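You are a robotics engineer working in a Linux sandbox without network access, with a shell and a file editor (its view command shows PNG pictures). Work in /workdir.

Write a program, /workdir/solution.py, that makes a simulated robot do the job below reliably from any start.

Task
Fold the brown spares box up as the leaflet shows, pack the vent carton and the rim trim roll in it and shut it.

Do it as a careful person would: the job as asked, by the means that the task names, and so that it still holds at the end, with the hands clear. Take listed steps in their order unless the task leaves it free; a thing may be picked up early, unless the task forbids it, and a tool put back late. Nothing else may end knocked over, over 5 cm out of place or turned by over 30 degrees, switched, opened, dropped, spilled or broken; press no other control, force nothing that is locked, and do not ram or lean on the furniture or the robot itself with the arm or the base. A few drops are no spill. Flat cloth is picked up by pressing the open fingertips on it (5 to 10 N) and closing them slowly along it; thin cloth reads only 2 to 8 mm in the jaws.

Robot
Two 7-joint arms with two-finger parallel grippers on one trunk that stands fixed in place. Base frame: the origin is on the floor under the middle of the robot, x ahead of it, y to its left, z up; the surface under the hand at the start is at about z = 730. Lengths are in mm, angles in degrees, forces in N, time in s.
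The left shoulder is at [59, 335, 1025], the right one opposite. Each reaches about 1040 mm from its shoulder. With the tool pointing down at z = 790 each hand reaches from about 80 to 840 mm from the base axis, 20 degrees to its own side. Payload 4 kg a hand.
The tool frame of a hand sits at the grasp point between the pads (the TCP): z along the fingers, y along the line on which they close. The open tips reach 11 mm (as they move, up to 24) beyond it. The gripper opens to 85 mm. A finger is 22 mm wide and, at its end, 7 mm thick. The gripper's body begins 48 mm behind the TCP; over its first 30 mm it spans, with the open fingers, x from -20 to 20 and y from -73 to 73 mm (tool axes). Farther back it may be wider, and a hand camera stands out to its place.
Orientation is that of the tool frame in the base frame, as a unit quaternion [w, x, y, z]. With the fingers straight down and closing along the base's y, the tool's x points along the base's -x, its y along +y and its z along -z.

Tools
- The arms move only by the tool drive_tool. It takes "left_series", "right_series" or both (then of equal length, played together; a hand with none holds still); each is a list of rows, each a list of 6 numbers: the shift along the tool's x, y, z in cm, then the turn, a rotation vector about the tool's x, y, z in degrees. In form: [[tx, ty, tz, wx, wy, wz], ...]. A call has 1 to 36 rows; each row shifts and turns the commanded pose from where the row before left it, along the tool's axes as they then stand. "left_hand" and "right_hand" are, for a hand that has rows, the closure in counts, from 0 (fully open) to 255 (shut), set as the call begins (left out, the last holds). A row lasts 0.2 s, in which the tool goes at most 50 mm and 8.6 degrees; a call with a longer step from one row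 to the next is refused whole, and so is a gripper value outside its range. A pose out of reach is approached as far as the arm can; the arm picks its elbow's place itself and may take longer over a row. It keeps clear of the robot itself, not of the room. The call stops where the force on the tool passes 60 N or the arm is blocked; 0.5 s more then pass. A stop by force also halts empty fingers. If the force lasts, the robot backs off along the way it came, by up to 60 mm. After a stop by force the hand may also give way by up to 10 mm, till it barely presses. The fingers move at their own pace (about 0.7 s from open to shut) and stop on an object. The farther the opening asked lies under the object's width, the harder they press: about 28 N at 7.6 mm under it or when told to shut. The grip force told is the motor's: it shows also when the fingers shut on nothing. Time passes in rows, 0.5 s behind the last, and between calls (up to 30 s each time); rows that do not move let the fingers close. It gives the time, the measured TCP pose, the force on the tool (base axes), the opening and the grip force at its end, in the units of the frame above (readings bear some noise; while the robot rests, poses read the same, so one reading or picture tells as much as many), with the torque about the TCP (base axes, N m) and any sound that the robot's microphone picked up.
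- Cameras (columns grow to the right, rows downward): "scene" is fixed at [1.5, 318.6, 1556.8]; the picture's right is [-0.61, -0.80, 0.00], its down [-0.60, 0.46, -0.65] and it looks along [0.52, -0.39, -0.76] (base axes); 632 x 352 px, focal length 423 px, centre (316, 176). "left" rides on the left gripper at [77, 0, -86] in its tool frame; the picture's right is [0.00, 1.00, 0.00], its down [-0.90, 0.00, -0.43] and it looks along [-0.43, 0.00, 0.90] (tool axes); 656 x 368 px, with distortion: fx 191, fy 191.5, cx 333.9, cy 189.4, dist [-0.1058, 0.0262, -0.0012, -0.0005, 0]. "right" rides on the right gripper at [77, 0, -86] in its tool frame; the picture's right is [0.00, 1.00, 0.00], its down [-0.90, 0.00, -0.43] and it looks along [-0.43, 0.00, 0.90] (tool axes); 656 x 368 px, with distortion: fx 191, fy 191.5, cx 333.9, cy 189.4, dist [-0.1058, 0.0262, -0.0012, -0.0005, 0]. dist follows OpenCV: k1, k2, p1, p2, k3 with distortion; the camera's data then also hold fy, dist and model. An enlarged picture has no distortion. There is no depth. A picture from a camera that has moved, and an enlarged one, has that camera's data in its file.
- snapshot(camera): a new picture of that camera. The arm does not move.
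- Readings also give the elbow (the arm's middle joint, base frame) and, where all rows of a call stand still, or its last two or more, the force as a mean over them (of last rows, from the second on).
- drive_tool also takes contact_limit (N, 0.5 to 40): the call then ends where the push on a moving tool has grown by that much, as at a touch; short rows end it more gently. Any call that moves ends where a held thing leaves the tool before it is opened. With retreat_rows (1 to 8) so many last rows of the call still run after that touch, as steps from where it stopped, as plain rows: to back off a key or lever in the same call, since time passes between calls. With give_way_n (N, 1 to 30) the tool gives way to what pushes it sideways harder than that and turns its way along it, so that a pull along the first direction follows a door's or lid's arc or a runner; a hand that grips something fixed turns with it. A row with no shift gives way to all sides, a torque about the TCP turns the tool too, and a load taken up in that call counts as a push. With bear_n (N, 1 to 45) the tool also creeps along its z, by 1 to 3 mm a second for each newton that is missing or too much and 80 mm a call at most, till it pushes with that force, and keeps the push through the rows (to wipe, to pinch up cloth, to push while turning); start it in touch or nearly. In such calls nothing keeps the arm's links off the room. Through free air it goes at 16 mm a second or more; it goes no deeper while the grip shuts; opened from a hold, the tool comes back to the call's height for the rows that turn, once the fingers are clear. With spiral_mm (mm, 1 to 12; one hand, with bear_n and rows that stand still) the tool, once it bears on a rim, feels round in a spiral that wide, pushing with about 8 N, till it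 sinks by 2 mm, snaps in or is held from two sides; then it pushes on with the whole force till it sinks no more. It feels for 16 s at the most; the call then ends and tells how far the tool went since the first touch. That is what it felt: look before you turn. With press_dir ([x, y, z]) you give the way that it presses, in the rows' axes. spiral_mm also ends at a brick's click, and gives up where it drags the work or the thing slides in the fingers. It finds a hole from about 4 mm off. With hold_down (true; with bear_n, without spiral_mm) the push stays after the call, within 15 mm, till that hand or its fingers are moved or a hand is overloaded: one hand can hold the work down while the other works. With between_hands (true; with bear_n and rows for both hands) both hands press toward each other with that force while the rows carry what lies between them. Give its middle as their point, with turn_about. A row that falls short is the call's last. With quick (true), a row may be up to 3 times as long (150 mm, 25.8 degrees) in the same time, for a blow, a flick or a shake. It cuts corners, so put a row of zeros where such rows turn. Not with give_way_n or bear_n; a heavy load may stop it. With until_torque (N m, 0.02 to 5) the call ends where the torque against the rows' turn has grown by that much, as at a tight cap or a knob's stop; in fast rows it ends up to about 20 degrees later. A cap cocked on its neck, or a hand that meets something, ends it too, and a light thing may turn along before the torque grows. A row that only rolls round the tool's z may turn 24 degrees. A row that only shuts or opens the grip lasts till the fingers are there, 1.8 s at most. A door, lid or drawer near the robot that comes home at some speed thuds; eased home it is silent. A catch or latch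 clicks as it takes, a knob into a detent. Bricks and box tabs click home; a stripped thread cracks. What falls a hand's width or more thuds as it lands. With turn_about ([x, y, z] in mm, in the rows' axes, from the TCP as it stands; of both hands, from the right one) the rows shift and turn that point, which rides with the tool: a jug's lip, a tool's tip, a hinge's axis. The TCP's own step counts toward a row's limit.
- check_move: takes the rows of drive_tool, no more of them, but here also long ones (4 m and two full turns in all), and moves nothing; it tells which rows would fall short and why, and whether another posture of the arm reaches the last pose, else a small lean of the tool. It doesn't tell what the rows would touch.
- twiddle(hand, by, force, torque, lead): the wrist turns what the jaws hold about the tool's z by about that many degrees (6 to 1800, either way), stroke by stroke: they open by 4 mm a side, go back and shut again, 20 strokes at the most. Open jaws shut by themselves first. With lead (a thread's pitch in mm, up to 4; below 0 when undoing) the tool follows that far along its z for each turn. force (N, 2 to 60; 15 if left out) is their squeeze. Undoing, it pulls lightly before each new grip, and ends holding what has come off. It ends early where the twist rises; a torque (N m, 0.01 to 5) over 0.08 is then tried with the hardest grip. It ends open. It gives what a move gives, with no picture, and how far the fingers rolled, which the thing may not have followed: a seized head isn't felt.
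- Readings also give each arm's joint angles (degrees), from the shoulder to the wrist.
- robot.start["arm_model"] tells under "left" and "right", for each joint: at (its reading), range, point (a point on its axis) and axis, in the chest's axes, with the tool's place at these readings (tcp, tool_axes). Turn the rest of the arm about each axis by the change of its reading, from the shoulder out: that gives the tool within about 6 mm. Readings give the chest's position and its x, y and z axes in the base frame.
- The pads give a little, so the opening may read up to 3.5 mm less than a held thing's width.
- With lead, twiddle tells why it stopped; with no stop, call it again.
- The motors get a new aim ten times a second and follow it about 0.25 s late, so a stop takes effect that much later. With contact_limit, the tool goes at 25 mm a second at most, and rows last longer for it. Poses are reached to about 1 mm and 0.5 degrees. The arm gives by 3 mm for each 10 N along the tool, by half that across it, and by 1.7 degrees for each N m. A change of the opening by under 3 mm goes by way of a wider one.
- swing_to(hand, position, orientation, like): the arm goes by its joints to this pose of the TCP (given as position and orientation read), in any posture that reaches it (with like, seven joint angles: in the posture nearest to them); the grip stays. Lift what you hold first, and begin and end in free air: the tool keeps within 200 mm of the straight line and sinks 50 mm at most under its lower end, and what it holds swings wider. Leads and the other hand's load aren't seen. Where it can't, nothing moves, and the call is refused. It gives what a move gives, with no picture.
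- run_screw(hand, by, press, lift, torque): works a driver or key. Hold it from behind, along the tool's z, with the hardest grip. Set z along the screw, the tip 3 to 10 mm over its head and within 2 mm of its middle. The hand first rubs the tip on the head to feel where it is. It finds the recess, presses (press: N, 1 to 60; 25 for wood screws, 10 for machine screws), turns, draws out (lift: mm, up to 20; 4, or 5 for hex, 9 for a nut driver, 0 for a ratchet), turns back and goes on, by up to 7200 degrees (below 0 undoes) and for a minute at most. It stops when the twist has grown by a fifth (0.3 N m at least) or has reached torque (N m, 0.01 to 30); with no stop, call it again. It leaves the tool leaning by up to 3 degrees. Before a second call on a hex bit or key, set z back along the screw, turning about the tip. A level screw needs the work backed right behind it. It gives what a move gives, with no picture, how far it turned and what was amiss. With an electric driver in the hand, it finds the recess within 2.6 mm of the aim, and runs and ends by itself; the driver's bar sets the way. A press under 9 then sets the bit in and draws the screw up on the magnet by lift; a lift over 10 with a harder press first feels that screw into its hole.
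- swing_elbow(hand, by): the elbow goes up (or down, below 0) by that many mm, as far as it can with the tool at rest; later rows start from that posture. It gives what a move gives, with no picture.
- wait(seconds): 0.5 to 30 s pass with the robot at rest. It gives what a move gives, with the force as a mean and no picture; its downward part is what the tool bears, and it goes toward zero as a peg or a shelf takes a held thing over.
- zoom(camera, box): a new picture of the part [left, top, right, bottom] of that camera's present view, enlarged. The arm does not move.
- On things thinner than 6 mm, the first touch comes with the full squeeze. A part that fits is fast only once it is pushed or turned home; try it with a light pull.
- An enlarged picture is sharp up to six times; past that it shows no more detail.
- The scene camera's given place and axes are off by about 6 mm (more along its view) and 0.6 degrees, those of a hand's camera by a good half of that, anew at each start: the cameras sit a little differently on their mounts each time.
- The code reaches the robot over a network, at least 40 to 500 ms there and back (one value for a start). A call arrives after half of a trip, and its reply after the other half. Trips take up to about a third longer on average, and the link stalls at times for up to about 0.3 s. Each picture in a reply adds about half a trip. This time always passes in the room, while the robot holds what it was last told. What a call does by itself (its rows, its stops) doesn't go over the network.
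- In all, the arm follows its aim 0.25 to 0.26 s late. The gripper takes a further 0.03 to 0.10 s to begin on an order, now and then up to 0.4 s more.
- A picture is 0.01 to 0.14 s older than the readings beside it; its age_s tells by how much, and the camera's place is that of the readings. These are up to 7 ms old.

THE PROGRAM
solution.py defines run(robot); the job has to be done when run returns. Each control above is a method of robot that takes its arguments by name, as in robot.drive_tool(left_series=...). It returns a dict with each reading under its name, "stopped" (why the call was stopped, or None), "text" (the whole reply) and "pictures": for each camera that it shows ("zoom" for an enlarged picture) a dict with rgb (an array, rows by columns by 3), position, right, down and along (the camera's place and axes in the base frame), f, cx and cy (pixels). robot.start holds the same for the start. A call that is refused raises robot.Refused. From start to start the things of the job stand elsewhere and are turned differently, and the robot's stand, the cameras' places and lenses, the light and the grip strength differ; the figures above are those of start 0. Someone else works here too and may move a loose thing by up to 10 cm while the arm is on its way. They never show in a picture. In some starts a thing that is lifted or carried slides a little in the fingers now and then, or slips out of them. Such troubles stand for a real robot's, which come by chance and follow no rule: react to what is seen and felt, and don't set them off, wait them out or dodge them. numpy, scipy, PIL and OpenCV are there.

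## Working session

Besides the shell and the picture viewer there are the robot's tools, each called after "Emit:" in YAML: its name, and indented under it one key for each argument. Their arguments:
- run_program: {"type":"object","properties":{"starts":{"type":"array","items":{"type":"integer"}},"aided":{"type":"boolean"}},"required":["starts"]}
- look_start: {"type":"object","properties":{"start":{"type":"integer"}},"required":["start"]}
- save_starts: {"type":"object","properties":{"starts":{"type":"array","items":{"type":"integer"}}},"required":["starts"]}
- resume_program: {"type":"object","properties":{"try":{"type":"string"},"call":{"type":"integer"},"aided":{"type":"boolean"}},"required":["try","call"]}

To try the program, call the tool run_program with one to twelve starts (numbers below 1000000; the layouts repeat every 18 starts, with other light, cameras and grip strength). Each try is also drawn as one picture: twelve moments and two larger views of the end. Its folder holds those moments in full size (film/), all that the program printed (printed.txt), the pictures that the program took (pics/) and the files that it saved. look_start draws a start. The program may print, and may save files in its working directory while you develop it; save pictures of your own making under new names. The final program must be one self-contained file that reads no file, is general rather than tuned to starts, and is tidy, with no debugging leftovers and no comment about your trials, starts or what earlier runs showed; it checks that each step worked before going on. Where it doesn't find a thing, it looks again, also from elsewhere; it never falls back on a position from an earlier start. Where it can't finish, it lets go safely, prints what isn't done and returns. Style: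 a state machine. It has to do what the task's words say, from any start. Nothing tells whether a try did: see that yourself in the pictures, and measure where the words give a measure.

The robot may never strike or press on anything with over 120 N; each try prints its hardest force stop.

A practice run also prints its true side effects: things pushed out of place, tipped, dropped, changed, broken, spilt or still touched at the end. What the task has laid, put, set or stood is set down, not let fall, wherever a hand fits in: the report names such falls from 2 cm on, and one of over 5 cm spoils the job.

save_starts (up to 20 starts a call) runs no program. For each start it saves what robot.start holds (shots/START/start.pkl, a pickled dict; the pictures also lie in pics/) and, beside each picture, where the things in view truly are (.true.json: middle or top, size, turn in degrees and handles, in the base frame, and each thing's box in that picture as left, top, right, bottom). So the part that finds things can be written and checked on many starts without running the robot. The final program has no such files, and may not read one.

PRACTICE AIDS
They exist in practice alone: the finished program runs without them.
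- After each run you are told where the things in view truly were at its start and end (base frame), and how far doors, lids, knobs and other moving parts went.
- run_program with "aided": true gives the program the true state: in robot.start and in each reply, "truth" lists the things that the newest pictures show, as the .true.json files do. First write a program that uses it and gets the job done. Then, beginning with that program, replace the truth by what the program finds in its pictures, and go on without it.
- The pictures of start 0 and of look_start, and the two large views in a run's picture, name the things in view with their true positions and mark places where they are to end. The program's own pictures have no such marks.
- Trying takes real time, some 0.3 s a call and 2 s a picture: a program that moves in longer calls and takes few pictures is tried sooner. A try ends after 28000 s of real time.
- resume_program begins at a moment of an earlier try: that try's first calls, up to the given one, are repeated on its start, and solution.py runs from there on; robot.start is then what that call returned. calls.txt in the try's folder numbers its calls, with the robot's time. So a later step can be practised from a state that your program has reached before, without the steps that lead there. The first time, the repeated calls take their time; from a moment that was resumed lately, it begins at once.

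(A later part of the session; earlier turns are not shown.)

```bash
cd /workdir; sed -n 130,200p dev/ops.py; ls runs | tail -30
```

```text
        for t in ts:
            R=ori(180,t*tilt,90); be=min(90,t*.9); way.append(b.T(chain(be,t,153.2)-R[:,2]*14.5+1.5*V(0,*cs(t)[::-1]),R))
        b.run({h:way}); b.rep(f'lift {t}',h)
    b.mv(h,b.ctip(h),grip=cnt(40)); b.mv(h,b.ctip(h)+(0,0,60)); b.rep('free',h); log('FREE',b.n)
def flap_pt(al,phi,r):
    """outer face of the flap, lid open by al"""
    c,s=cs(al); C,S=cs(al-phi)
    return V(0,-81.6+153.2*c+r*C-1.5*S,46.3+153.2*s+r*S+1.5*C)
def back_up(b,h='right',top=100,tilt=.4,dwell=5):
    R=ori(180)
    b.mv(h,[(0,-290,80),(0,-288,14)],R,grip=cnt(50),step=30); b.mv(h,(0,-279,16),R,grip=255); b.mv(h,(0,-279,16),R); b.rep('pinch',h)
    def T(t):
        R=ori(180,t*tilt,90); be=min(90,t*.9); return b.T(chain(be,t,153.7)-R[:,2]*14.5+1.5*V(0,*cs(t)[::-1]),R)
    for ts in np.array_split(np.arange(5,top+1,5),4):
        b.run({h:[T(t) for t in ts]}); b.rep(f'lift {ts[-1]}',h)
    b.call('wait',seconds=dwell); b.rep('dwell',h)
    b.run({h:[T(t) for t in range(top-10,44,-10)]}); b.rep('back',h)
    b.mv(h,b.ctip(h),grip=cnt(40)); b.mv(h,b.ctip(h)-50*(b.B.T@b.cmd[h][1])[:,2]); b.rep('free',h); log('FREE',b.n)
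def sweep(b,h='right',x=30,end=155):
    b.mv(h,[(x,-290,230),(x,-290,115)],ori(180),grip=255)
    for th in(40,50,60,70,80,90):
        b.mv(h,chain(min(90,th*.85),th,154.7)+V(x,-10,-18),ori(180),step=15); b.rep(f'sweep {th}',h)
    for th in list(range(100,end,10))+[end]:
        be=min(90,76+(th-90)*.5)
        b.mv(h,chain(be,th,135)+V(x,-6.5,0),ori(180)); b.rep(f'sweep {th}',h)
def sweep(b,h='right',x=30,end=155):
    R=ori(270)
    b.mv(h,[(x,-290,230),(x,-290,120)],R,grip=255)
    b.mv(h,[chain(min(90,th*.9),th,154.7)+V(x,-11,-18) for th in(45,55,65,75,85)],R,step=15); b.rep(f'sweep',h)
    b.mv(h,[chain(min(90,th*.9),th,135)+V(x,-11,0) for th in(95,105,115,125,135)],R,step=15); b.rep(f'sweep',h)
    for th in(145,end):
        b.mv(h,chain(90,th,135)+V(x,-11,0),ori(270,(th-135)/2,0)); b.rep(f'sweep {th}',h)
def tuck(b,h='right',x=30,rf=22):
    R=ori(270,10,0); e=V(x,11,1)
    c=flap_pt(25,53,0)
    b.mv(h,[c+V(x,-11,2),c+e+V(0,0,1)],R,step=10); b.rep('corner',h)
    b.mv(h,flap_pt(25,53,rf)+e,R,step=10); b.rep('on flap',h)
    C=np.array([give(b,h,c,R,k) for k in np.eye(3)]).T
    for al,ph,f in((24,65,1.5),(22,78,3.5),(20,90,5),(18,100,6),(16,104,6.5),(13,103,6.5),(10,100,6.5)):
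        b.mv(h,flap_pt(al,ph,rf)+e-C@V(0,f,1.5),R,step=5); b.rep(f'tuck {al} {ph}',h)
    log('TUCKED',b.n); b.zoomat((0,40,50),150)
    t=b.tip(h); b.mv(h,[t+(0,4,1),t+(0,6,40)],step=8); b.rep('off',h)
def press(b,h='right',x=30):
    R=ori(270,10,0)
    b.mv(h,[(x,45,90)],R)
    for z in(65,58,52,48,45): b.mv(h,(x,45,z),R,step=5); b.rep(f'press {z}',h)
RA=ori(270,84,90)
def anchor(b,h='left',x=-18,Fz=30):
    R=RA; p=V(x,74,59)
    b.mv(h,[p+(0,0,15)],R,grip=255,step=25)
    b.mv(h,[p+(0,0,3),p-give(b,h,p,R,(0,0,Fz))],R,step=7); b.rep('hold',h); b.held=(h,b.tip(h),p,R)
def tuck(b,h='right',x=30,rf=22):
    R=ori(270,10,0); e=V(x,11,1)
    c=flap_pt(31,50,0)
    b.mv(h,[c+V(x,-11,2),c+e+V(0,0,1)],R,step=10); b.rep('corner',h)
    b.mv(h,flap_pt(31,50,rf-2)+e,R,step=10); b.rep('on flap',h)
    C=np.array([give(b,h,c,R,k) for k in np.eye(3)]).T
    for al,ph,f,lag in((30,60,1.5,6),(29,75,3.5,6),(28,88,5,6),(26,98,6,6),(22,100,6.5,5),(17,100,6.5,4),(13,99,6.5,4),(10,97,6.5,3)):
        b.mv(h,flap_pt(al,ph,rf)+e-Y*lag-C@V(0,f,1.5),R,step=5); b.rep(f'tuck {al} {ph}',h)
    log('TUCKED',b.n); b.zoomat((0,40,50),150)
    t=b.tip(h); b.mv(h,[t+(0,4,1),t+(0,6,40)],step=8); b.rep('off',h)
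020_start4
021_start4
022_start4
023_start4
024_start4
025_start4
026_start4
027_start4
028_start4
029_start4
030_start4
031_start12
031_start6
031_start9
032_start4
033_start4
034_start0
035_start0
036_start0
037_start0
038_start0
039_start0
040_start0
040_start4
041_start4
042_start4
043_start4
044_start4
045_start4
046_start4
```

```bash
cd /workdir; cat dev/src/b_shapes.py dev/src/c_vision.py; cat dev/shim.py
```

```text
# ---------------------------------------------------------------------------------------------
# The shapes of the things
# ---------------------------------------------------------------------------------------------

CARD = 3.0                  # thickness of the card
SIDE_HINGE, SIDE_LENGTH = 96.5, 45.2
EAR_HINGE = 78.2
FRONT_HINGE, FRONT_LENGTH = 81.7, 94.8
BACK_HINGE, BACK_LENGTH = -81.6, 44.8
LID_HINGE, LID_LENGTH = -126.4, 153.2
WING_HINGE, WING_LENGTH = 92.0, 36.5
FLAP_HINGE, FLAP_LENGTH = -279.6, 36.9
WALL_HEIGHT = 48.0
CARTON_SIZE = (80.0, 48.0, 28.0)
ROLL_DIAMETER, ROLL_HEIGHT = 56.0, 20.0
SIDES = {"far": 1, "near": -1}

# A convex piece of a thing. One that hangs on a parent folds up about the line through `hinge`
# that lies square to `outward`, by the angle that bears its name.
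Slab = namedtuple("Slab", "name outline thickness parent hinge outward", defaults=(None, None, None))


def oblong(x0, x1, y0, y1):
    return [(x0, y0), (x1, y0), (x1, y1), (x0, y1)]


def blank_slabs():
    """The panels of the box as they lie when it is flat."""
    def across(name, parent, half, y0, y1, taper=0.0):
        outline = [(-half, y0), (half, y0), (half - taper, y1), (taper - half, y1)]
        return Slab(name, outline, CARD, parent, (0, y0), np.sign(y1 - y0) * Y)

    slabs = [
        Slab("floor", oblong(-SIDE_HINGE, SIDE_HINGE, BACK_HINGE, FRONT_HINGE), CARD),
        across("front wall", "floor", 95.0, FRONT_HINGE, 126.7),
        across("wall top", "front wall", 94.0, 126.7, 133.4),
        across("inner wall", "wall top", 93.5, 133.4, FRONT_HINGE + FRONT_LENGTH, taper=3.0),
        across("back wall", "floor", 95.0, BACK_HINGE, LID_HINGE),
        across("lid", "back wall", WING_HINGE, LID_HINGE, FLAP_HINGE),
        across("flap", "lid", 87.5, FLAP_HINGE, FLAP_HINGE - FLAP_LENGTH, taper=12.3)]
    for where, sign in SIDES.items():
        def piece(name, parent, hinge, outward, outline):
            slabs.append(Slab(name, np.array(outline) * (sign, 1), CARD, parent,
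                              (sign * hinge[0], hinge[1]), outward * vec(sign, 1, 1)))

        side = f"{where} side"
        piece(side, "floor", (SIDE_HINGE, 0), X, oblong(SIDE_HINGE, SIDE_HINGE + SIDE_LENGTH, -EAR_HINGE, EAR_HINGE))
        piece(f"{where} front ear", side, (0, EAR_HINGE), Y,
              [(99.5, EAR_HINGE), (140, EAR_HINGE), (140, 118), (130.3, 136.5), (99.5, 136.5)])
        piece(f"{where} back ear", side, (0, -EAR_HINGE), -Y,
              [(99.5, -EAR_HINGE), (140, -EAR_HINGE), (140, -110), (130, -130), (99.5, -130)])
        piece(f"{where} wing", "lid", (WING_HINGE, 0), X,
              [(92, -131), (107, -140), (117.5, -153), (128.5, -173), (128.5, -258), (92, -273)])
        piece("inner wall", "wall top", (0, 133.4), Y, oblong(37, 69, 170, 179.5))
    return slabs


def carton_slabs(length, width, height):
    return [Slab("carton", oblong(-length / 2, length / 2, -width / 2, width / 2), height)]


def roll_slabs():
    return [Slab("roll", ROLL_DIAMETER / 2 * np.transpose(cos_sin(np.arange(0, 360, 15))), ROLL_HEIGHT)]


class Thing:
    """A body of slabs, with what is known of its place and its hinges."""

    def __init__(self, colour, slabs, spacing):
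        self.colour = colour
        self.slabs = slabs
        self.state = dict(x=0.0, y=0.0, z=TABLE_HEIGHT, yaw=0.0, handed=1)
        self.state.update({slab.name: 0.0 for slab in slabs if slab.parent})
        self.corners, points, directions, owners = [], [], [], []
        for index, slab in enumerate(slabs):
            low = np.c_[slab.outline, np.zeros(len(slab.outline))]
            high = low + slab.thickness * Z
            self.corners.append(np.vstack([low, high]))
            for start, end in zip(np.vstack([low, high, low]),
                                  np.vstack([np.roll(low, 1, 0), np.roll(high, 1, 0), high])):
                length = np.linalg.norm(end - start)
                count = round(length / spacing)
                points += [start + (end - start) * (i + 0.5) / count for i in range(count)]
                directions += [(end - start) / length] * count
                owners += [index] * count
        self.edge_points, self.edge_directions, self.owners = map(np.array, (points, directions, owners))

    @property
    def frame(self):
        return Frame(*(self.state[key] for key in ("x", "y", "z", "yaw", "handed")))

    def placements(self):
        """The turn and the shift that take each slab to where it is."""
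        frame = self.frame
        placed = {}
        for slab in self.slabs:
            if slab.parent is None:
                placed[slab.name] = frame.axes, frame.origin
            elif slab.name not in placed:
                rotation, shift = placed[slab.parent]
                fold = turn(vec(slab.outward[1], -slab.outward[0], 0), self.state[slab.name])
                pivot = vec(*slab.hinge, CARD / 2)
                placed[slab.name] = rotation @ fold, shift + rotation @ (pivot - fold @ pivot)
        return [np.array(part) for part in zip(*(placed[slab.name] for slab in self.slabs))]

    def edges(self, which=slice(None)):
        """Points on the slabs' edges, and the edges' directions there."""
        rotations, shifts = self.placements()
        rotations, shifts = rotations[self.owners[which]], shifts[self.owners[which]]
        return (np.einsum("nij,nj->ni", rotations, self.edge_points[which]) + shifts,
                np.einsum("nij,nj->ni", rotations, self.edge_directions[which]))

    def outline(self, eye, room):
        """The edge points on the outline as seen from the eye, with that much free background beside
        them: their indices, their places and the directions that lead away from the thing."""
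        points, directions = self.edges()
        normals = np.cross(directions, points - eye)
        normals /= np.linalg.norm(normals, axis=1)[:, None] + 1e-9
        rays = points + np.multiply.outer([0.2, room, -0.2, -room], normals) - eye
        flat = rays[..., :2] / np.maximum(-rays[..., 2:], 1.0)
        covered = np.zeros(flat.shape[:2], bool)
        for corners, rotation, shift in zip(self.corners, *self.placements()):
            rays = corners @ rotation.T + shift - eye
            hull = cv2.convexHull((rays[:, :2] / np.maximum(-rays[:, 2:], 1.0)).astype(np.float32))[:, 0]
            inward = (np.roll(hull, -1, 0) - hull) @ [[0, 1], [-1, 0]]
            covered |= np.all(flat @ inward.T >= np.sum(hull * inward, axis=1), axis=-1)
        ahead = ~covered[0] & ~covered[1] & covered[2] & covered[3]
        behind = covered[0] & covered[1] & ~covered[2] & ~covered[3]
        which = np.flatnonzero(ahead | behind)
        return which, points[which], normals[which] * np.where(ahead[which], 1, -1)[:, None]


# ---------------------------------------------------------------------------------------------
# Seeing
# ---------------------------------------------------------------------------------------------

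TABLE_COLOUR = vec(112, 148, 130)
PLACE = dict(x=30.0, y=30.0, yaw=10.0)      # how far a fit may be expected to move a thing
FOUND = 0.5                                 # the share of a thing's outline that has to agree


class View:
    """A picture with its colours sorted. `mount` corrects the camera's given place: a shift, a turn
    in degrees, and the pixels by which the card's edge seems to lie too far out."""

    def __init__(self, picture, mount):
        self.picture = picture
        self.mount = mount
        self.axes = np.array([picture["right"], picture["down"], picture["along"]], float)
        rgb = cv2.GaussianBlur(np.asarray(picture["rgb"], np.float32), (0, 0), 0.7)
        green = (rgb[..., 1] > 1.15 * rgb[..., 0] + 3) & (rgb[..., 1] > rgb[..., 2])
        glare = rgb.min(axis=2) > 225
        if green.sum() > 500:
            rgb *= TABLE_COLOUR / np.median(rgb[green], axis=0)
        self.green = rgb[..., 1]
        total = rgb.sum(axis=2) + 15
        warm = (rgb[..., 0] - rgb[..., 1]) / total
        yellow = (rgb[..., 1] - rgb[..., 2]) / total
        light = total / TABLE_COLOUR.sum()
        bright = np.maximum(light - 1.45, glare - 0.5) / 10
        # Each tone is above zero on things of that colour.
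        self.tones = {
            "table": np.minimum(-0.04 - warm, yellow),
            "brown": np.minimum(warm + 0.025, yellow - 0.035),
            "blue": np.maximum(-0.02 - yellow, np.minimum(bright, 0.02 - yellow)),
            "black": np.minimum.reduce([warm + 0.045, 0.035 - yellow, yellow + 0.03, (0.95 - light) / 5])}
        labels, _ = ndimage.label(self.tones["black"] > 0)
        own_hand = np.isin(labels, labels[-1, labels.shape[1] // 4:-labels.shape[1] // 4]) & (labels > 0)
        self.masks = {colour: (tone > 0) & ~own_hand for colour, tone in self.tones.items()}
        # White counts as blue only where it is print or glare on something blue.
        labels, _ = ndimage.label(self.masks["blue"])
        share = np.bincount(labels.ravel(), (yellow < -0.07).ravel()) / np.bincount(labels.ravel())
        self.masks["blue"] &= share[labels] > 0.15
        self.masks["black"] = ndimage.binary_fill_holes(self.masks["black"]) & ~self.masks["blue"]

    @property
    def eye(self):
        return self.picture["position"] + self.mount[:3] @ self.axes

    def project(self, points):
        """The pixels at which the points show; far off the picture for those out of sight."""
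        picture = self.picture
        axes = Rotation.from_rotvec(np.radians(self.mount[3:6])).as_matrix() @ self.axes
        x, y, z = np.moveaxis((points - self.eye) @ axes.T, -1, 0)
        x, y = x / np.maximum(z, 1e-3), y / np.maximum(z, 1e-3)
        r2 = x * x + y * y
        k1, k2, p1, p2, k3 = picture.get("dist", np.zeros(5))
        gain = 1 + r2 * (k1 + r2 * (k2 + r2 * k3))
        u = (x * gain + 2 * p1 * x * y + p2 * (r2 + 2 * x * x)) * picture["f"] + picture["cx"]
        v = (y * gain + 2 * p2 * x * y + p1 * (r2 + 2 * y * y)) * picture.get("fy", picture["f"]) + picture["cy"]
        return np.where((r2 < 6)[..., None], np.stack([u, v], -1), -1e4)

    def background(self, colour):
        return (self.masks["table"] | self.masks["brown"]) & ~self.masks[colour]

    @staticmethod
    def sample(image, pixels, order=0):
        return ndimage.map_coordinates(image.astype(np.float32), [pixels[..., 1], pixels[..., 0]], order=order)

    def contrast(self, colour, points):
        """1 where the points show that colour, -1 on its background, 0 on anything else."""
        return self.sample(self.masks[colour] * 1.0 - self.background(colour), self.project(points))

    def find_edges(self, thing, reach):
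        """Looks across the thing's expected outline for the real one, so many pixels each way."""
        which, points, normals = thing.outline(self.eye, 5.0)
        pixels = self.project(points)
        along = self.project(points + thing.edges(which)[1]) - pixels
        across = along @ [[0, 1], [-1, 0]] / (np.linalg.norm(along, axis=1)[:, None] + 1e-9)
        across *= np.sign(np.sum(across * (self.project(points + normals) - pixels), axis=1))[:, None]
        steps = np.arange(-reach - 2, reach + 2.1, 0.5)
        lines = pixels[:, None] + steps[:, None] * across[:, None]
        tone = self.sample(self.tones[thing.colour], lines, order=1)
        inside = self.sample(self.masks[thing.colour], lines) > 0
        outside = self.sample(self.background(thing.colour), lines) > 0
        before, after = tone[:, 4:-5], tone[:, 5:-4]
        crossing = (before > 0) & (after <= 0) & inside[:, :-9] & outside[:, 9:]
        offsets = np.where(crossing, steps[4:-5] + 0.5 * before / np.maximum(before - after, 1e-9), np.inf)
        offsets = offsets[np.arange(len(which)), np.abs(offsets).argmin(axis=1)]
        found = np.isfinite(offsets)
        plain = (inside | outside)[:, [0, -1]].all(axis=1)
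        pixels, across = pixels[found] + offsets[found, None] * across[found], across[found]
        if thing.colour == "black":
            pixels = self.halfway(pixels, across)
        return which[found], pixels, across, np.sum(plain | found)

    def halfway(self, pixels, across):
        """In the blur at a dark thing's edge the background's hue prevails: brightness tells the edge better."""
        steps = np.arange(-1.5, 3.6, 0.5)
        light = self.sample(self.green, pixels[:, None] + steps[:, None] * across[:, None], order=1)
        dark = (light[:, -1:] - light) / np.maximum(light[:, -1:] - light[:, :1], 10)
        return pixels + (steps[0] - 0.25 + 0.5 * np.clip(dark, 0, 1).sum(axis=1))[:, None] * across


def match(thing, views, margin, shifts=((0, 0),), yaws=(0,)):
    """How well the thing's outline suits the views (-1 to 1), for each of the turns and shifts."""
    centre = thing.frame.origin
    shifts = np.c_[shifts, np.zeros(len(shifts))][:, None] + centre
    scores = np.zeros((len(yaws), len(shifts)))
    for view in views:
        _, points, normals = thing.outline(view.eye, margin)
        every = max(1, len(points) * scores.size // 3000000)
        for sign in (1, -1) if len(points) else ():
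            probes = (points - sign * margin * normals - centre)[::every]
            for row, yaw in zip(scores, yaws):
                row += sign * view.contrast(thing.colour, shifts + probes @ turn(Z, yaw).T).mean(axis=1)
    return scores / (2 * len(views))


def search(thing, views, span, step, yaws, allowed=None, count=1):
    """The likeliest states of the thing within span of where it was, the best first."""
    ticks = np.arange(-span, span + 1, step)
    shifts = np.stack(np.meshgrid(ticks, ticks), -1).reshape(-1, 2)
    if allowed:
        shifts = shifts[allowed(shifts + thing.frame.origin[:2])]
    if not len(shifts):
        return []
    scores = match(thing, views, max(0.8 * step, 4.0), shifts, yaws)
    states = []
    for row in np.argsort(-scores.max(axis=1))[:count]:
        x, y = thing.frame.origin[:2] + shifts[scores[row].argmax()]
        states.append(dict(thing.state, x=x, y=y, yaw=wrap(thing.state["yaw"] + yaws[row])))
    return states


def fit(thing, views, spreads, mounts=()):
    """Fits the outline to the edges in the views. Free to change are the entries of the thing's state
    that have a spread, and the given camera mounts. Tells what share of the outline in sight agrees."""
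    free = [(thing.state, key, thing.state[key], spread) for key, spread in spreads.items()]
    free += [(mount, i, 0.0, spread) for mount in mounts for i, spread in enumerate((4, 4, 8, 0.5, 0.5, 0.5, 0.5))]
    for reach in (7, 5, 3, 2.5, 2.5):
        edges = [view.find_edges(thing, reach) for view in views]

        def misses():
            points = thing.edges()[0]
            return np.concatenate([
                np.sum((pixels - view.project(points[which])) * across, axis=1) - view.mount[6]
                for view, (which, pixels, across, _) in zip(views, edges)])

        miss = misses()
        if len(miss) < 12:
            return 0.0
        slopes = []
        for owner, key, _, spread in free:
            owner[key] += 0.01 * spread
            slopes.append((miss - misses()) / 0.01)
            owner[key] -= 0.01 * spread
        slopes = np.array(slopes)
        drift = np.array([(owner[key] - expected) / spread for owner, key, expected, spread in free])
        change = np.zeros(len(free))
        for _ in range(5):
            weighted = slopes / (1 + ((miss - change @ slopes) / (reach / 4)) ** 2)
            change = np.linalg.solve(weighted @ slopes.T + np.eye(len(free)), weighted @ miss - drift)
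        for (owner, key, _, spread), amount in zip(free, change):
            owner[key] += amount * spread
    return np.sum(np.abs(misses()) < 1.5) / sum(edge[3] for edge in edges)


def locate(thing, views, spreads, span, step, yaws, allowed=None, mounts=()):
    """Finds the thing where it was or else within span of there. Tells whether it was found.
    The given camera mounts are fitted anew along with it."""
    def agreement(state):
        thing.state = dict(state)
        for mount in mounts:
            mount[:] = 0
        return fit(thing, views, spreads, mounts)

    def sharpen(state):
        thing.state = state
        return search(thing, views, step, step / 4, np.arange(-8, 9, 2) if len(yaws) > 1 else yaws)[0]

    before = dict(thing.state)
    if not mounts and agreement(before) > FOUND + 0.25:
        return True
    thing.state = before
    guesses = [sharpen(state) for state in [before] + search(thing, views, span, step, yaws, allowed, count=5)]
    if agreement(max(guesses, key=agreement)) > FOUND:
        return True
    thing.state = before
    return False


def read_hinges(thing, views, shapes):
    """Gives the thing that one of the shapes (hinge angles by name) which suits the views best.
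    It stays as expected where they can't tell."""
    expected = dict(thing.state)

    def score(shape):
        thing.state.update(shape)
        return match(thing, views, 4.0)[0, 0] - max(abs(shape[name] - expected[name]) for name in shape) / 4000

    thing.state.update(max(shapes, key=score))


def angles_of(name, first, last, step):
    return [{name: float(angle)} for angle in range(first, last + 1, step)]


class TableMap:
    """The table seen from above: where its top is, and what other things stand on it."""

    CELL = 4.0
    CORNER = vec(100, -700)
    SIZE = (220, 350)

    def __init__(self, views, height):
        cells = np.moveaxis(np.indices(self.SIZE), 0, -1) * self.CELL + self.CORNER
        points = np.dstack([cells, np.full(self.SIZE, height)])
        bare = np.any([view.sample(view.masks["table"], view.project(points)) for view in views], axis=0)
        labels, _ = ndimage.label(ndimage.binary_opening(bare, iterations=2))
        areas = np.bincount(labels.ravel())
        self.bare = (labels > 0) & (areas[labels] > 1500)
        if not self.bare.any():
            raise Setback("the table is not in sight")
        self.top = self.fill(np.argwhere(self.bare))
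        self.inside = ndimage.distance_transform_edt(np.pad(self.top, 1))[1:-1, 1:-1] * self.CELL
        self.inside -= ndimage.distance_transform_edt(~self.top) * self.CELL
        self.clear = None

    def fill(self, cells):
        hull = cv2.convexHull(np.round(cells[:, ::-1]).astype(np.int32))
        return cv2.fillConvexPoly(np.zeros(self.SIZE, np.uint8), hull, 1) > 0

    def mark_obstacles(self, things):
        """Whatever hides the table, besides these things, is to be kept clear of."""
        blocked = self.top & ~self.bare
        for thing in things:
            for corners, rotation, shift in zip(thing.corners, *thing.placements()):
                footprint = self.fill(((corners @ rotation.T + shift)[:, :2] - self.CORNER) / self.CELL)
                blocked &= ndimage.distance_transform_edt(~footprint) * self.CELL > 12 + corners[:, 2].max()
        blocked = ndimage.binary_opening(blocked, iterations=4)
        self.clear = ndimage.distance_transform_edt(~blocked) * self.CELL if blocked.any() else self.inside * 0 + 500

    def read(self, image, points):
        cells = (np.asarray(points)[..., :2] - self.CORNER) / self.CELL
        return ndimage.map_coordinates(image, np.moveaxis(cells, -1, 0), order=1, mode="nearest")

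    def from_edge(self, points):
        return self.read(self.inside, points)

    def from_obstacles(self, points):
        return self.read(self.clear, points)




# ======================= development shim (not part of the final program) =======================
import time as _time, pickle as _pickle
np.set_printoptions(precision=1,suppress=True,linewidth=200)
_T0=_time.time(); _LOG=open('log.txt','w')
def log(*a):
    _LOG.write(' '.join(str(x) for x in a)+'\n'); _LOG.flush()
_SH={'right side':'NS','left side':'FS','right front ear':'NFE','left front ear':'FFE','right back ear':'NBE','left back ear':'FBE','front wall':'FW','wall top':'WT','inner wall':'IW','back wall':'BW','lid':'LID','right lid wing':'NW','left lid wing':'FWg','lid flap':'FL'}
class Spy:
    def __init__(s,robot):
        s.r=robot; s.start=robot.start; s.Refused=robot.Refused; s.n=0; s.truth={}; s.fresh=set(); s.t=0; s.note(robot.start); s.rig=None
    def note(s,r):
        s.t=r.get('time_s',s.t)
        if r.get('truth'):
            s.fresh=set()
            for t in r['truth']: s.truth[t['name']]=t; s.fresh.add(t['name'])
    def angles(s):
        return ' '.join(f"{v}={s.truth['brown spares box '+k]['now']:.0f}{'' if 'brown spares box '+k in s.fresh else '?'}" for k,v in _SH.items() if 'brown spares box '+k in s.truth and abs(s.truth['brown spares box '+k]['now'])>0.5)
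    def box(s):
        b=s.truth.get('brown spares box')
        return f"box {b['centre']} {b['yaw']} {b['tilt']}" if b else ''
    def __getattr__(s,name):
        def f(**kw):
            r=getattr(s.r,name)(**kw); s.n+=1; s.note(r)
            for l in r['text'].split('\n'):
                if 'left_position' in r and not l.startswith(('time_s','left_','right_','chest','stops so')) and 'joints allow' not in l and l.strip(): log('   TEXT',l[:250])
            return r
        return f
def _state(job):
    s=job.box.state
    return f"est ({s['x']:.1f},{s['y']:.1f},{s['z']:.1f}) {s['yaw']:.1f} "+' '.join(f"{''.join(w[0] for w in k.split())}={v:.0f}" for k,v in s.items() if k not in('x','y','z','yaw','handed') and abs(v)>.5)
def _save(job,spy,tag):
    d=dict(mounts={h.side:m for h,m in job.mounts.items()},box=job.box.state,carton=job.carton.state,roll=job.roll.state,loose=[i.colour for i in job.loose_items],hinges=job.loose_hinges,height=job.height,table=job.table.__dict__ if job.table else None,place=job.place.__dict__ if job.place else None,to_do=job.to_do,model={k:_START[0][k] for k in('arm_model','chest axes','chest position')},sounds=job.rig.sounds)
    _pickle.dump(d,open(f'state_{spy.n}.pkl','wb'))
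_START=[]; _RESUME=None; _STOP=None; _VERBOSE=True
def _dev(robot):
    spy=Spy(robot)
    if _RESUME:
        import zlib,base64; d=_pickle.loads(zlib.decompress(base64.b64decode(_RESUME)))
        spy.start=dict(spy.wait(seconds=0.5),**d['model'])
    _START.append(spy.start); job=Job(spy); rig=job.rig
    if _RESUME:
        for h in rig.hands: job.mounts[h][:]=d['mounts'][h.side]
        job.box.state=d['box']; job.carton.state=d['carton']; job.roll.state=d['roll']; job.loose_items=[i for i in job.loose_items if i.colour in d['loose']]
        job.loose_hinges=d['hinges']; job.height=d['height']; job.table=TableMap.__new__(TableMap); job.table.__dict__.update(d['table']); job.place=Frame(0,0,0); job.place.__dict__.update(d['place'])
        job.to_do=[t for t in d['to_do'] if t in job.steps]; job.hand=dict(zip((FRONT,REAR),rig.hands[::job.box.state['handed']])); rig.frame=job.box.frame; rig.sounds=d['sounds']
        job.let_go(); job.setbacks[job.to_do[0]]=globals().get('_RETRY',0)
    def head(): return f"[{spy.n}] t={spy.t:.0f}/{_time.time()-_T0:.0f}"
    enter=job.enter
    def enter2(state):
        log('==',head(),state,'|',spy.angles(),spy.box(),'|',_state(job))
        if state in job.steps and job.table: _save(job,spy,state)
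        if state==_STOP: return 'end'
        try: return enter(state)
        except Setback as e: log('!! SETBACK',head(),type(e).__name__,e); raise
    job.enter=enter2
    drive=rig.drive
    def drive2(paths,grips=None,step=40,touch=None):
        import sys; f=sys._getframe(1)
        while f.f_code.co_name in('move','sink','grip','slide'): f=f.f_back
        try: return drive(paths,grips,step,touch)
        finally: log('  ',head(),f.f_code.co_name,*(f"{h.side[0]} {h.tip} e{(h.measured()-h.aim)[:3]@rig.frame.axes} F{h.force} w{h.opening}" for h in paths),spy.angles())
    rig.drive=drive2
    g=globals(); loc=g['locate']; ft=g['fit']; last=[0]
    def fit2(*a,**k): last[0]=ft(*a,**k); return last[0]
    g['fit']=fit2
    fb=job.follow_box
    def fb2(views,hinges=None):
        try: return fb(views,hinges)
        finally: log('  ',head(),f'LOOK q={last[0]:.2f}',_state(job),'|',spy.box(),spy.angles() if hinges else '')
    job.follow_box=fb2
    li=job.locate_item
    def li2(item,*a,**k):
        r=li(item,*a,**k); t=spy.truth.get('vent carton' if item is job.carton else 'rim trim roll',{})
        log('  ',head(),'ITEM',item.colour,r,f'q={last[0]:.2f}',item.frame.origin,round(item.state['yaw']),t.get('centre'),t.get('yaw'),t.get('tilt')); return r
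    job.locate_item=li2
    cp=job.choose_place
    def cp2(*a):
        r=cp(*a); log('   PLACE',r.origin,r.handed); return r
    job.choose_place=cp2
    try: job.run()
    except Exception:
        import traceback; log(traceback.format_exc()); raise
    log('== END',head(),job.to_do,spy.angles(),spy.box(),'|',_state(job))
run=_dev
```

```bash
cd /workdir; ls runs/030_start4 | head; tail -45 runs/030_start4/log.txt 2>/dev/null | cut -c1-230 || tail -45 runs/030_start4/printed.txt | cut -c1-230; tail -60 runs/030_start4/solution.py | head -70 | cut -c1-200 | tail -25; ls runs/046_start4/pics | tail -12; ls runs/046_start4/film
```

```text
calls.txt
film
film.png
log.txt
pics
printed.txt
solution.py
READY 6 [-51.3, 102.1, -72.3, 104.1, 8.8, 39.1, 104.6]
[8] t=498/26 hold l tip [-18.3  73.   59. ] err [-3.4 -3.1 15.3] F [-1.2 -5.2 38.9] w 0.1 NS=89 FS=89 NFE=90? NBE=87 FBE=87 FW=90 WT=86 IW=94 BW=42 NW=102 FWg=101 FL=50 box [0. 0. 1.] 0.2 0
[10] t=504/36 sweep r tip [   8.8 -118.9  181. ] err [-1.3 -0.9 -0. ] F [ 0.1 -0.8  0. ] w 0.0 NS=89 FS=89 NFE=90? NBE=89 FBE=89 FW=89 WT=86 IW=94 BW=79 LID=5 NW=102 FWg=101 FL=50 box [0. 0. 2.] 0.2 0
[11] t=507/42 sweep r tip [  9.6   2.6 142.2] err [-0.4  0.8 -0.6] F [-0.2 -0.5  0.7] w 0.0 NS=89 FS=89 NFE=90? NBE=90 FBE=90 FW=90 WT=86 IW=94 BW=91 LID=45 NW=102 FWg=101 FL=50 box [0. 0. 2.] 0.2 0
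[12] t=508/44 sweep 145 r tip [  8.8  16.9 123.8] err [-1.1 -0.3 -1.2] F [0.3 0.  0. ] w 0.0 NS=89 FS=89 NFE=90? NBE=90 FBE=90 FW=89 WT=86 IW=94 BW=90 LID=55 NW=102 FWg=101 FL=50 box [0. 0. 2.] 0.2 0
[13] t=509/46 sweep 149 r tip [  9.3  21.8 116.7] err [-0.7 -0.5 -0.4] F [ 0.  -1.  -0.3] w 0.0 NS=89 FS=89 NFE=90? NBE=90 FBE=90 FW=89 WT=86 IW=93 BW=91 LID=58 NW=102 FWg=101 FL=50 box [0. 0. 2.] 0.2 0
SWEPT 13
[14] t=511/51 corner r tip [ 17.5  60.5 128.4] err [-0.5 -0.7 -0.3] F [ 1.1 -0.3  1.1] w 0.0 NS=89 FS=89 NFE=90? NBE=90 FBE=90 FW=89 WT=86 IW=93 BW=90 LID=58 NW=101 FWg=101 FL=50 box [0. 0. 2.] 0.2 0
[15] t=513/55 on flap r tip [ 18.5  79.1 121.6] err [ 0.5 -1.   0.5] F [-0.9  0.5  1.2] w 0.0 NS=89 FS=89 NFE=90? NBE=90 FBE=90 FW=89 WT=86 IW=93 BW=90 LID=58 NW=101 FWg=101 FL=50 box [0. 0. 1.] 0.2 0
[16] t=514/57 tuck 30 60 r tip [ 18.6  74.4 114.1] err [ 0.6 -0.3  1. ] F [-1.1  2.2  2.6] w 0.0 NS=89 FS=89 NFE=90? NBE=89 FBE=89 FW=89 WT=86 IW=93 BW=83 LID=67 NW=101 FWg=101 FL=59 box [0. 0. 1.] 0.2 0
[17] t=516/58 tuck 29 75 r tip [ 18.7  72.8 106.8] err [0.5 1.4 1.4] F [-1.6  3.1  1.7] w 0.0 NS=89 FS=89 NFE=90? NBE=89 FBE=89 FW=89 WT=86 IW=93 BW=83 LID=68 NW=101 FWg=101 FL=74 box [0. 0. 1.] 0.2 0
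[18] t=517/60 tuck 28 88 r tip [ 18.3  68.2 101.1] err [0.1 0.4 1.8] F [-0.2  3.7  1.6] w 0.0 NS=89 FS=89 NFE=90? NBE=89 FBE=89 FW=89 WT=86 IW=93 BW=84 LID=69 NW=101 FWg=101 FL=93 box [0. 0. 1.] 0.2 0
[19] t=518/63 tuck 26 98 r tip [18.6 68.  94.8] err [0.2 2.4 2.6] F [-0.9  5.7  3.2] w 0.0 NS=89 FS=89 NFE=90? NBE=89 FBE=89 FW=89 WT=86 IW=93 BW=84 LID=70 NW=101 FWg=101 FL=101 box [0. 0. 1.] 0.2 0
[20] t=519/65 tuck 22 100 r tip [18.5 70.8 83.4] err [0.1 2.4 1.8] F [0.4 4.8 2.1] w 0.0 NS=89 FS=89 NFE=90? NBE=89 FBE=89 FW=89 WT=86 IW=93 BW=85 LID=74 NW=101 FWg=101 FL=104 box [0. 0. 1.] 0.2 0
[21] t=520/67 tuck 17 100 r tip [18.6 73.8 69.7] err [0.3 1.9 1.1] F [-0.3  5.5  2. ] w 0.0 NS=89 FS=89 NFE=90? NBE=89 FBE=89 FW=89 WT=86 IW=93 BW=86 LID=78 NW=101 FWg=100 FL=106 box [0. 0. 1.] 0.2 0
[22] t=522/70 tuck 13 99 r tip [18.5 76.8 59.6] err [0.  3.2 1.6] F [-0.9  7.2  1.2] w 0.0 NS=89 FS=89 NFE=90? NBE=89 FBE=89 FW=89 WT=86 IW=93 BW=86 LID=82 NW=100 FWg=100 FL=102 box [0. 0. 1.] 0.2 0
[23] t=523/73 tuck 10 97 r tip [18.8 78.5 51.9] err [0.4 2.7 1.8] F [0.3 6.7 1.4] w 0.0 NS=89 FS=89 NFE=90? NBE=89 FBE=89 FW=89 WT=86 IW=93 BW=86 LID=84 NW=100 FWg=100 FL=99 box [0. 0. 1.] 0.2 0
TUCKED 23
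[26] t=526/79 off r tip [19.1 84.  91.4] err [ 0.3 -0.5 -0.5] F [ 0.4  0.  -0.5] w 0.0 NS=89 FS=89 NFE=90? NBE=89 FBE=89 FW=89 WT=86 IW=93 BW=86 LID=81 NW=100 FWg=100 FL=90 box [0. 0. 2.] 0.2 0
[27] t=528/82 left off r tip [19.2 84.  90.9] err [ 0.4 -0.5 -1. ] F [ 0.  -0.2  0.8] w 0.0 NS=89 FS=89 NFE=90? NBE=89 FBE=89 FW=89 WT=86 IW=93 BW=86 LID=81 NW=100 FWg=100 FL=90 box [0. 0. 1.] 0.2 0
[29] t=532/85 press 65 r tip [-0.3 44.6 65.9] err [-0.3 -0.4  0.9] F [0.  0.9 0.8] w 0.0 NS=89 FS=89 NFE=90? NBE=89 FBE=89 FW=89 WT=86 IW=93 BW=87 LID=86 NW=100 FWg=100 FL=90 box [0. 0. 1.] 0.2 0
[30] t=533/86 press 58 r tip [-0.3 45.  57.8] err [-0.3 -0.  -0.2] F [-0.   1.2  0.8] w 0.0 NS=89 FS=89 NFE=90? NBE=89 FBE=89 FW=89 WT=86 IW=93 BW=87 LID=89 NW=100 FWg=100 FL=89 box [0. 0. 1.] 0.2 0
[31] t=534/88 press 52 r tip [-0.2 45.3 51.9] err [-0.2  0.3 -0.1] F [0.3 0.8 0.3] w 0.0 NS=89 FS=89 NFE=90? NBE=89 FBE=89 FW=89 WT=86 IW=93 BW=87 LID=92 NW=100 FWg=100 FL=88 box [0. 0. 1.] 0.2 0
[32] t=535/89 press 48 r tip [-0.4 45.4 48.5] err [-0.4  0.4  0.5] F [-0.2  1.2  1.1] w 0.0 NS=89 FS=89 NFE=90? NBE=89 FBE=89 FW=89 WT=86 IW=93 BW=87 LID=93 NW=100 FWg=100 FL=87 box [0. 0. 1.] 0.2 0
[33] t=536/90 press 45 r tip [-0.4 45.5 45.9] err [-0.4  0.5  0.9] F [-0.9  0.8  1.9] w 0.0 NS=89 FS=89 NFE=90? NBE=90 FBE=90 FW=89 WT=86 IW=93 BW=87 LID=94 NW=100 FWg=100 FL=86 box [0. 0. 1.] 0.2 0
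[34] t=538/93 free r tip [  1.1  44.8 120.8] err [ 1.2 -0.3  0.8] F [ 0.2 -0.1 -0.2] w 0.0 NS=89 FS=89 NFE=90? NBE=90 FBE=90 FW=89 WT=86 IW=93 BW=87 LID=94 NW=100 FWg=100 FL=86 box [0. 0. 1.] 0.2 0
[35] t=549/101 free r tip [  1.1  44.8 120.3] err [ 1.1 -0.2  0.3] F [-0.   0.  -0.1] w 0.0 NS=89 FS=89 NFE=90? NBE=90 FBE=90 FW=89 WT=86 IW=93 BW=87 LID=94 NW=100 FWg=100 FL=86 box [0. 0. 1.] 0.2 0
    b.mv(h,[(x,45,90)],R)
    for z in(65,58,52,48,45): b.mv(h,(x,45,z),R,step=5); b.rep(f'press {z}',h)
RA=ori(270,84,90)
def anchor(b,h='left',x=-18,Fz=30):
    R=RA; p=V(x,74,59)
    b.mv(h,[p+(0,0,15)],R,grip=255,step=25)
    b.mv(h,[p+(0,0,3),p-give(b,h,p,R,(0,0,Fz))],R,step=7); b.rep('hold',h); b.held=(h,b.tip(h),p,R)
def tuck(b,h='right',x=30,rf=22):
    R=ori(270,10,0); e=V(x,11,1)
    c=flap_pt(31,50,0)
    b.mv(h,[c+V(x,-11,2),c+e+V(0,0,1)],R,step=10); b.rep('corner',h)
    b.mv(h,flap_pt(31,50,rf-2)+e,R,step=10); b.rep('on flap',h)
    C=np.array([give(b,h,c,R,k) for k in np.eye(3)]).T
    for al,ph,f,lag in((30,60,1.5,6),(29,75,3.5,6),(28,88,5,6),(26,98,6,6),(22,100,6.5,5),(17,100,6.5,4),(13,99,6.5,4),(10,97,6.5,3)):
        b.mv(h,flap_pt(al,ph,rf)+e-Y*lag-C@V(0,f,1.5),R,step=5); b.rep(f'tuck {al} {ph}',h)
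    log('TUCKED',b.n); b.zoomat((0,40,50),150)
    t=b.tip(h); b.mv(h,[t+(0,4,1),t+(0,6,40)],step=8); b.rep('off',h)
def run(robot):
    b=begin(robot); h='right'
    b.swing('left',(-18,74,110),RA); b.swing('right',(0,-280,230),ori(270)); b.frame(); log('READY',b.n, b.last['left_joint angles'])
    anchor(b,Fz=30); sweep(b,x=10,end=149); log('SWEPT',b.n)
    tuck(b,x=18); t=b.tip('left'); b.mv('left',[t+(0,0,4),t+(0,60,20)],step=10); b.rep('left off',h)
    if b.ang('LID')>70:
        press(b,x=0); b.mv(h,(0,45,120),step=10); b.rep('free',h); b.call('wait',seconds=10); b.rep('free',h)
    b.zoomat((0,0,50),170)
337_left.json
337_left.png
339_left.json
339_left.png
353_left.json
353_left.png
354_right.json
354_right.png
375_left.json
375_left.png
376_right.json
376_right.png
00_279s.png
01_297s.png
02_330s.png
03_348s.png
04_392s.png
05_413s.png
06_460s.png
07_486s.png
08_540s.png
09_570s.png
10_636s.png
11_664s.png
```

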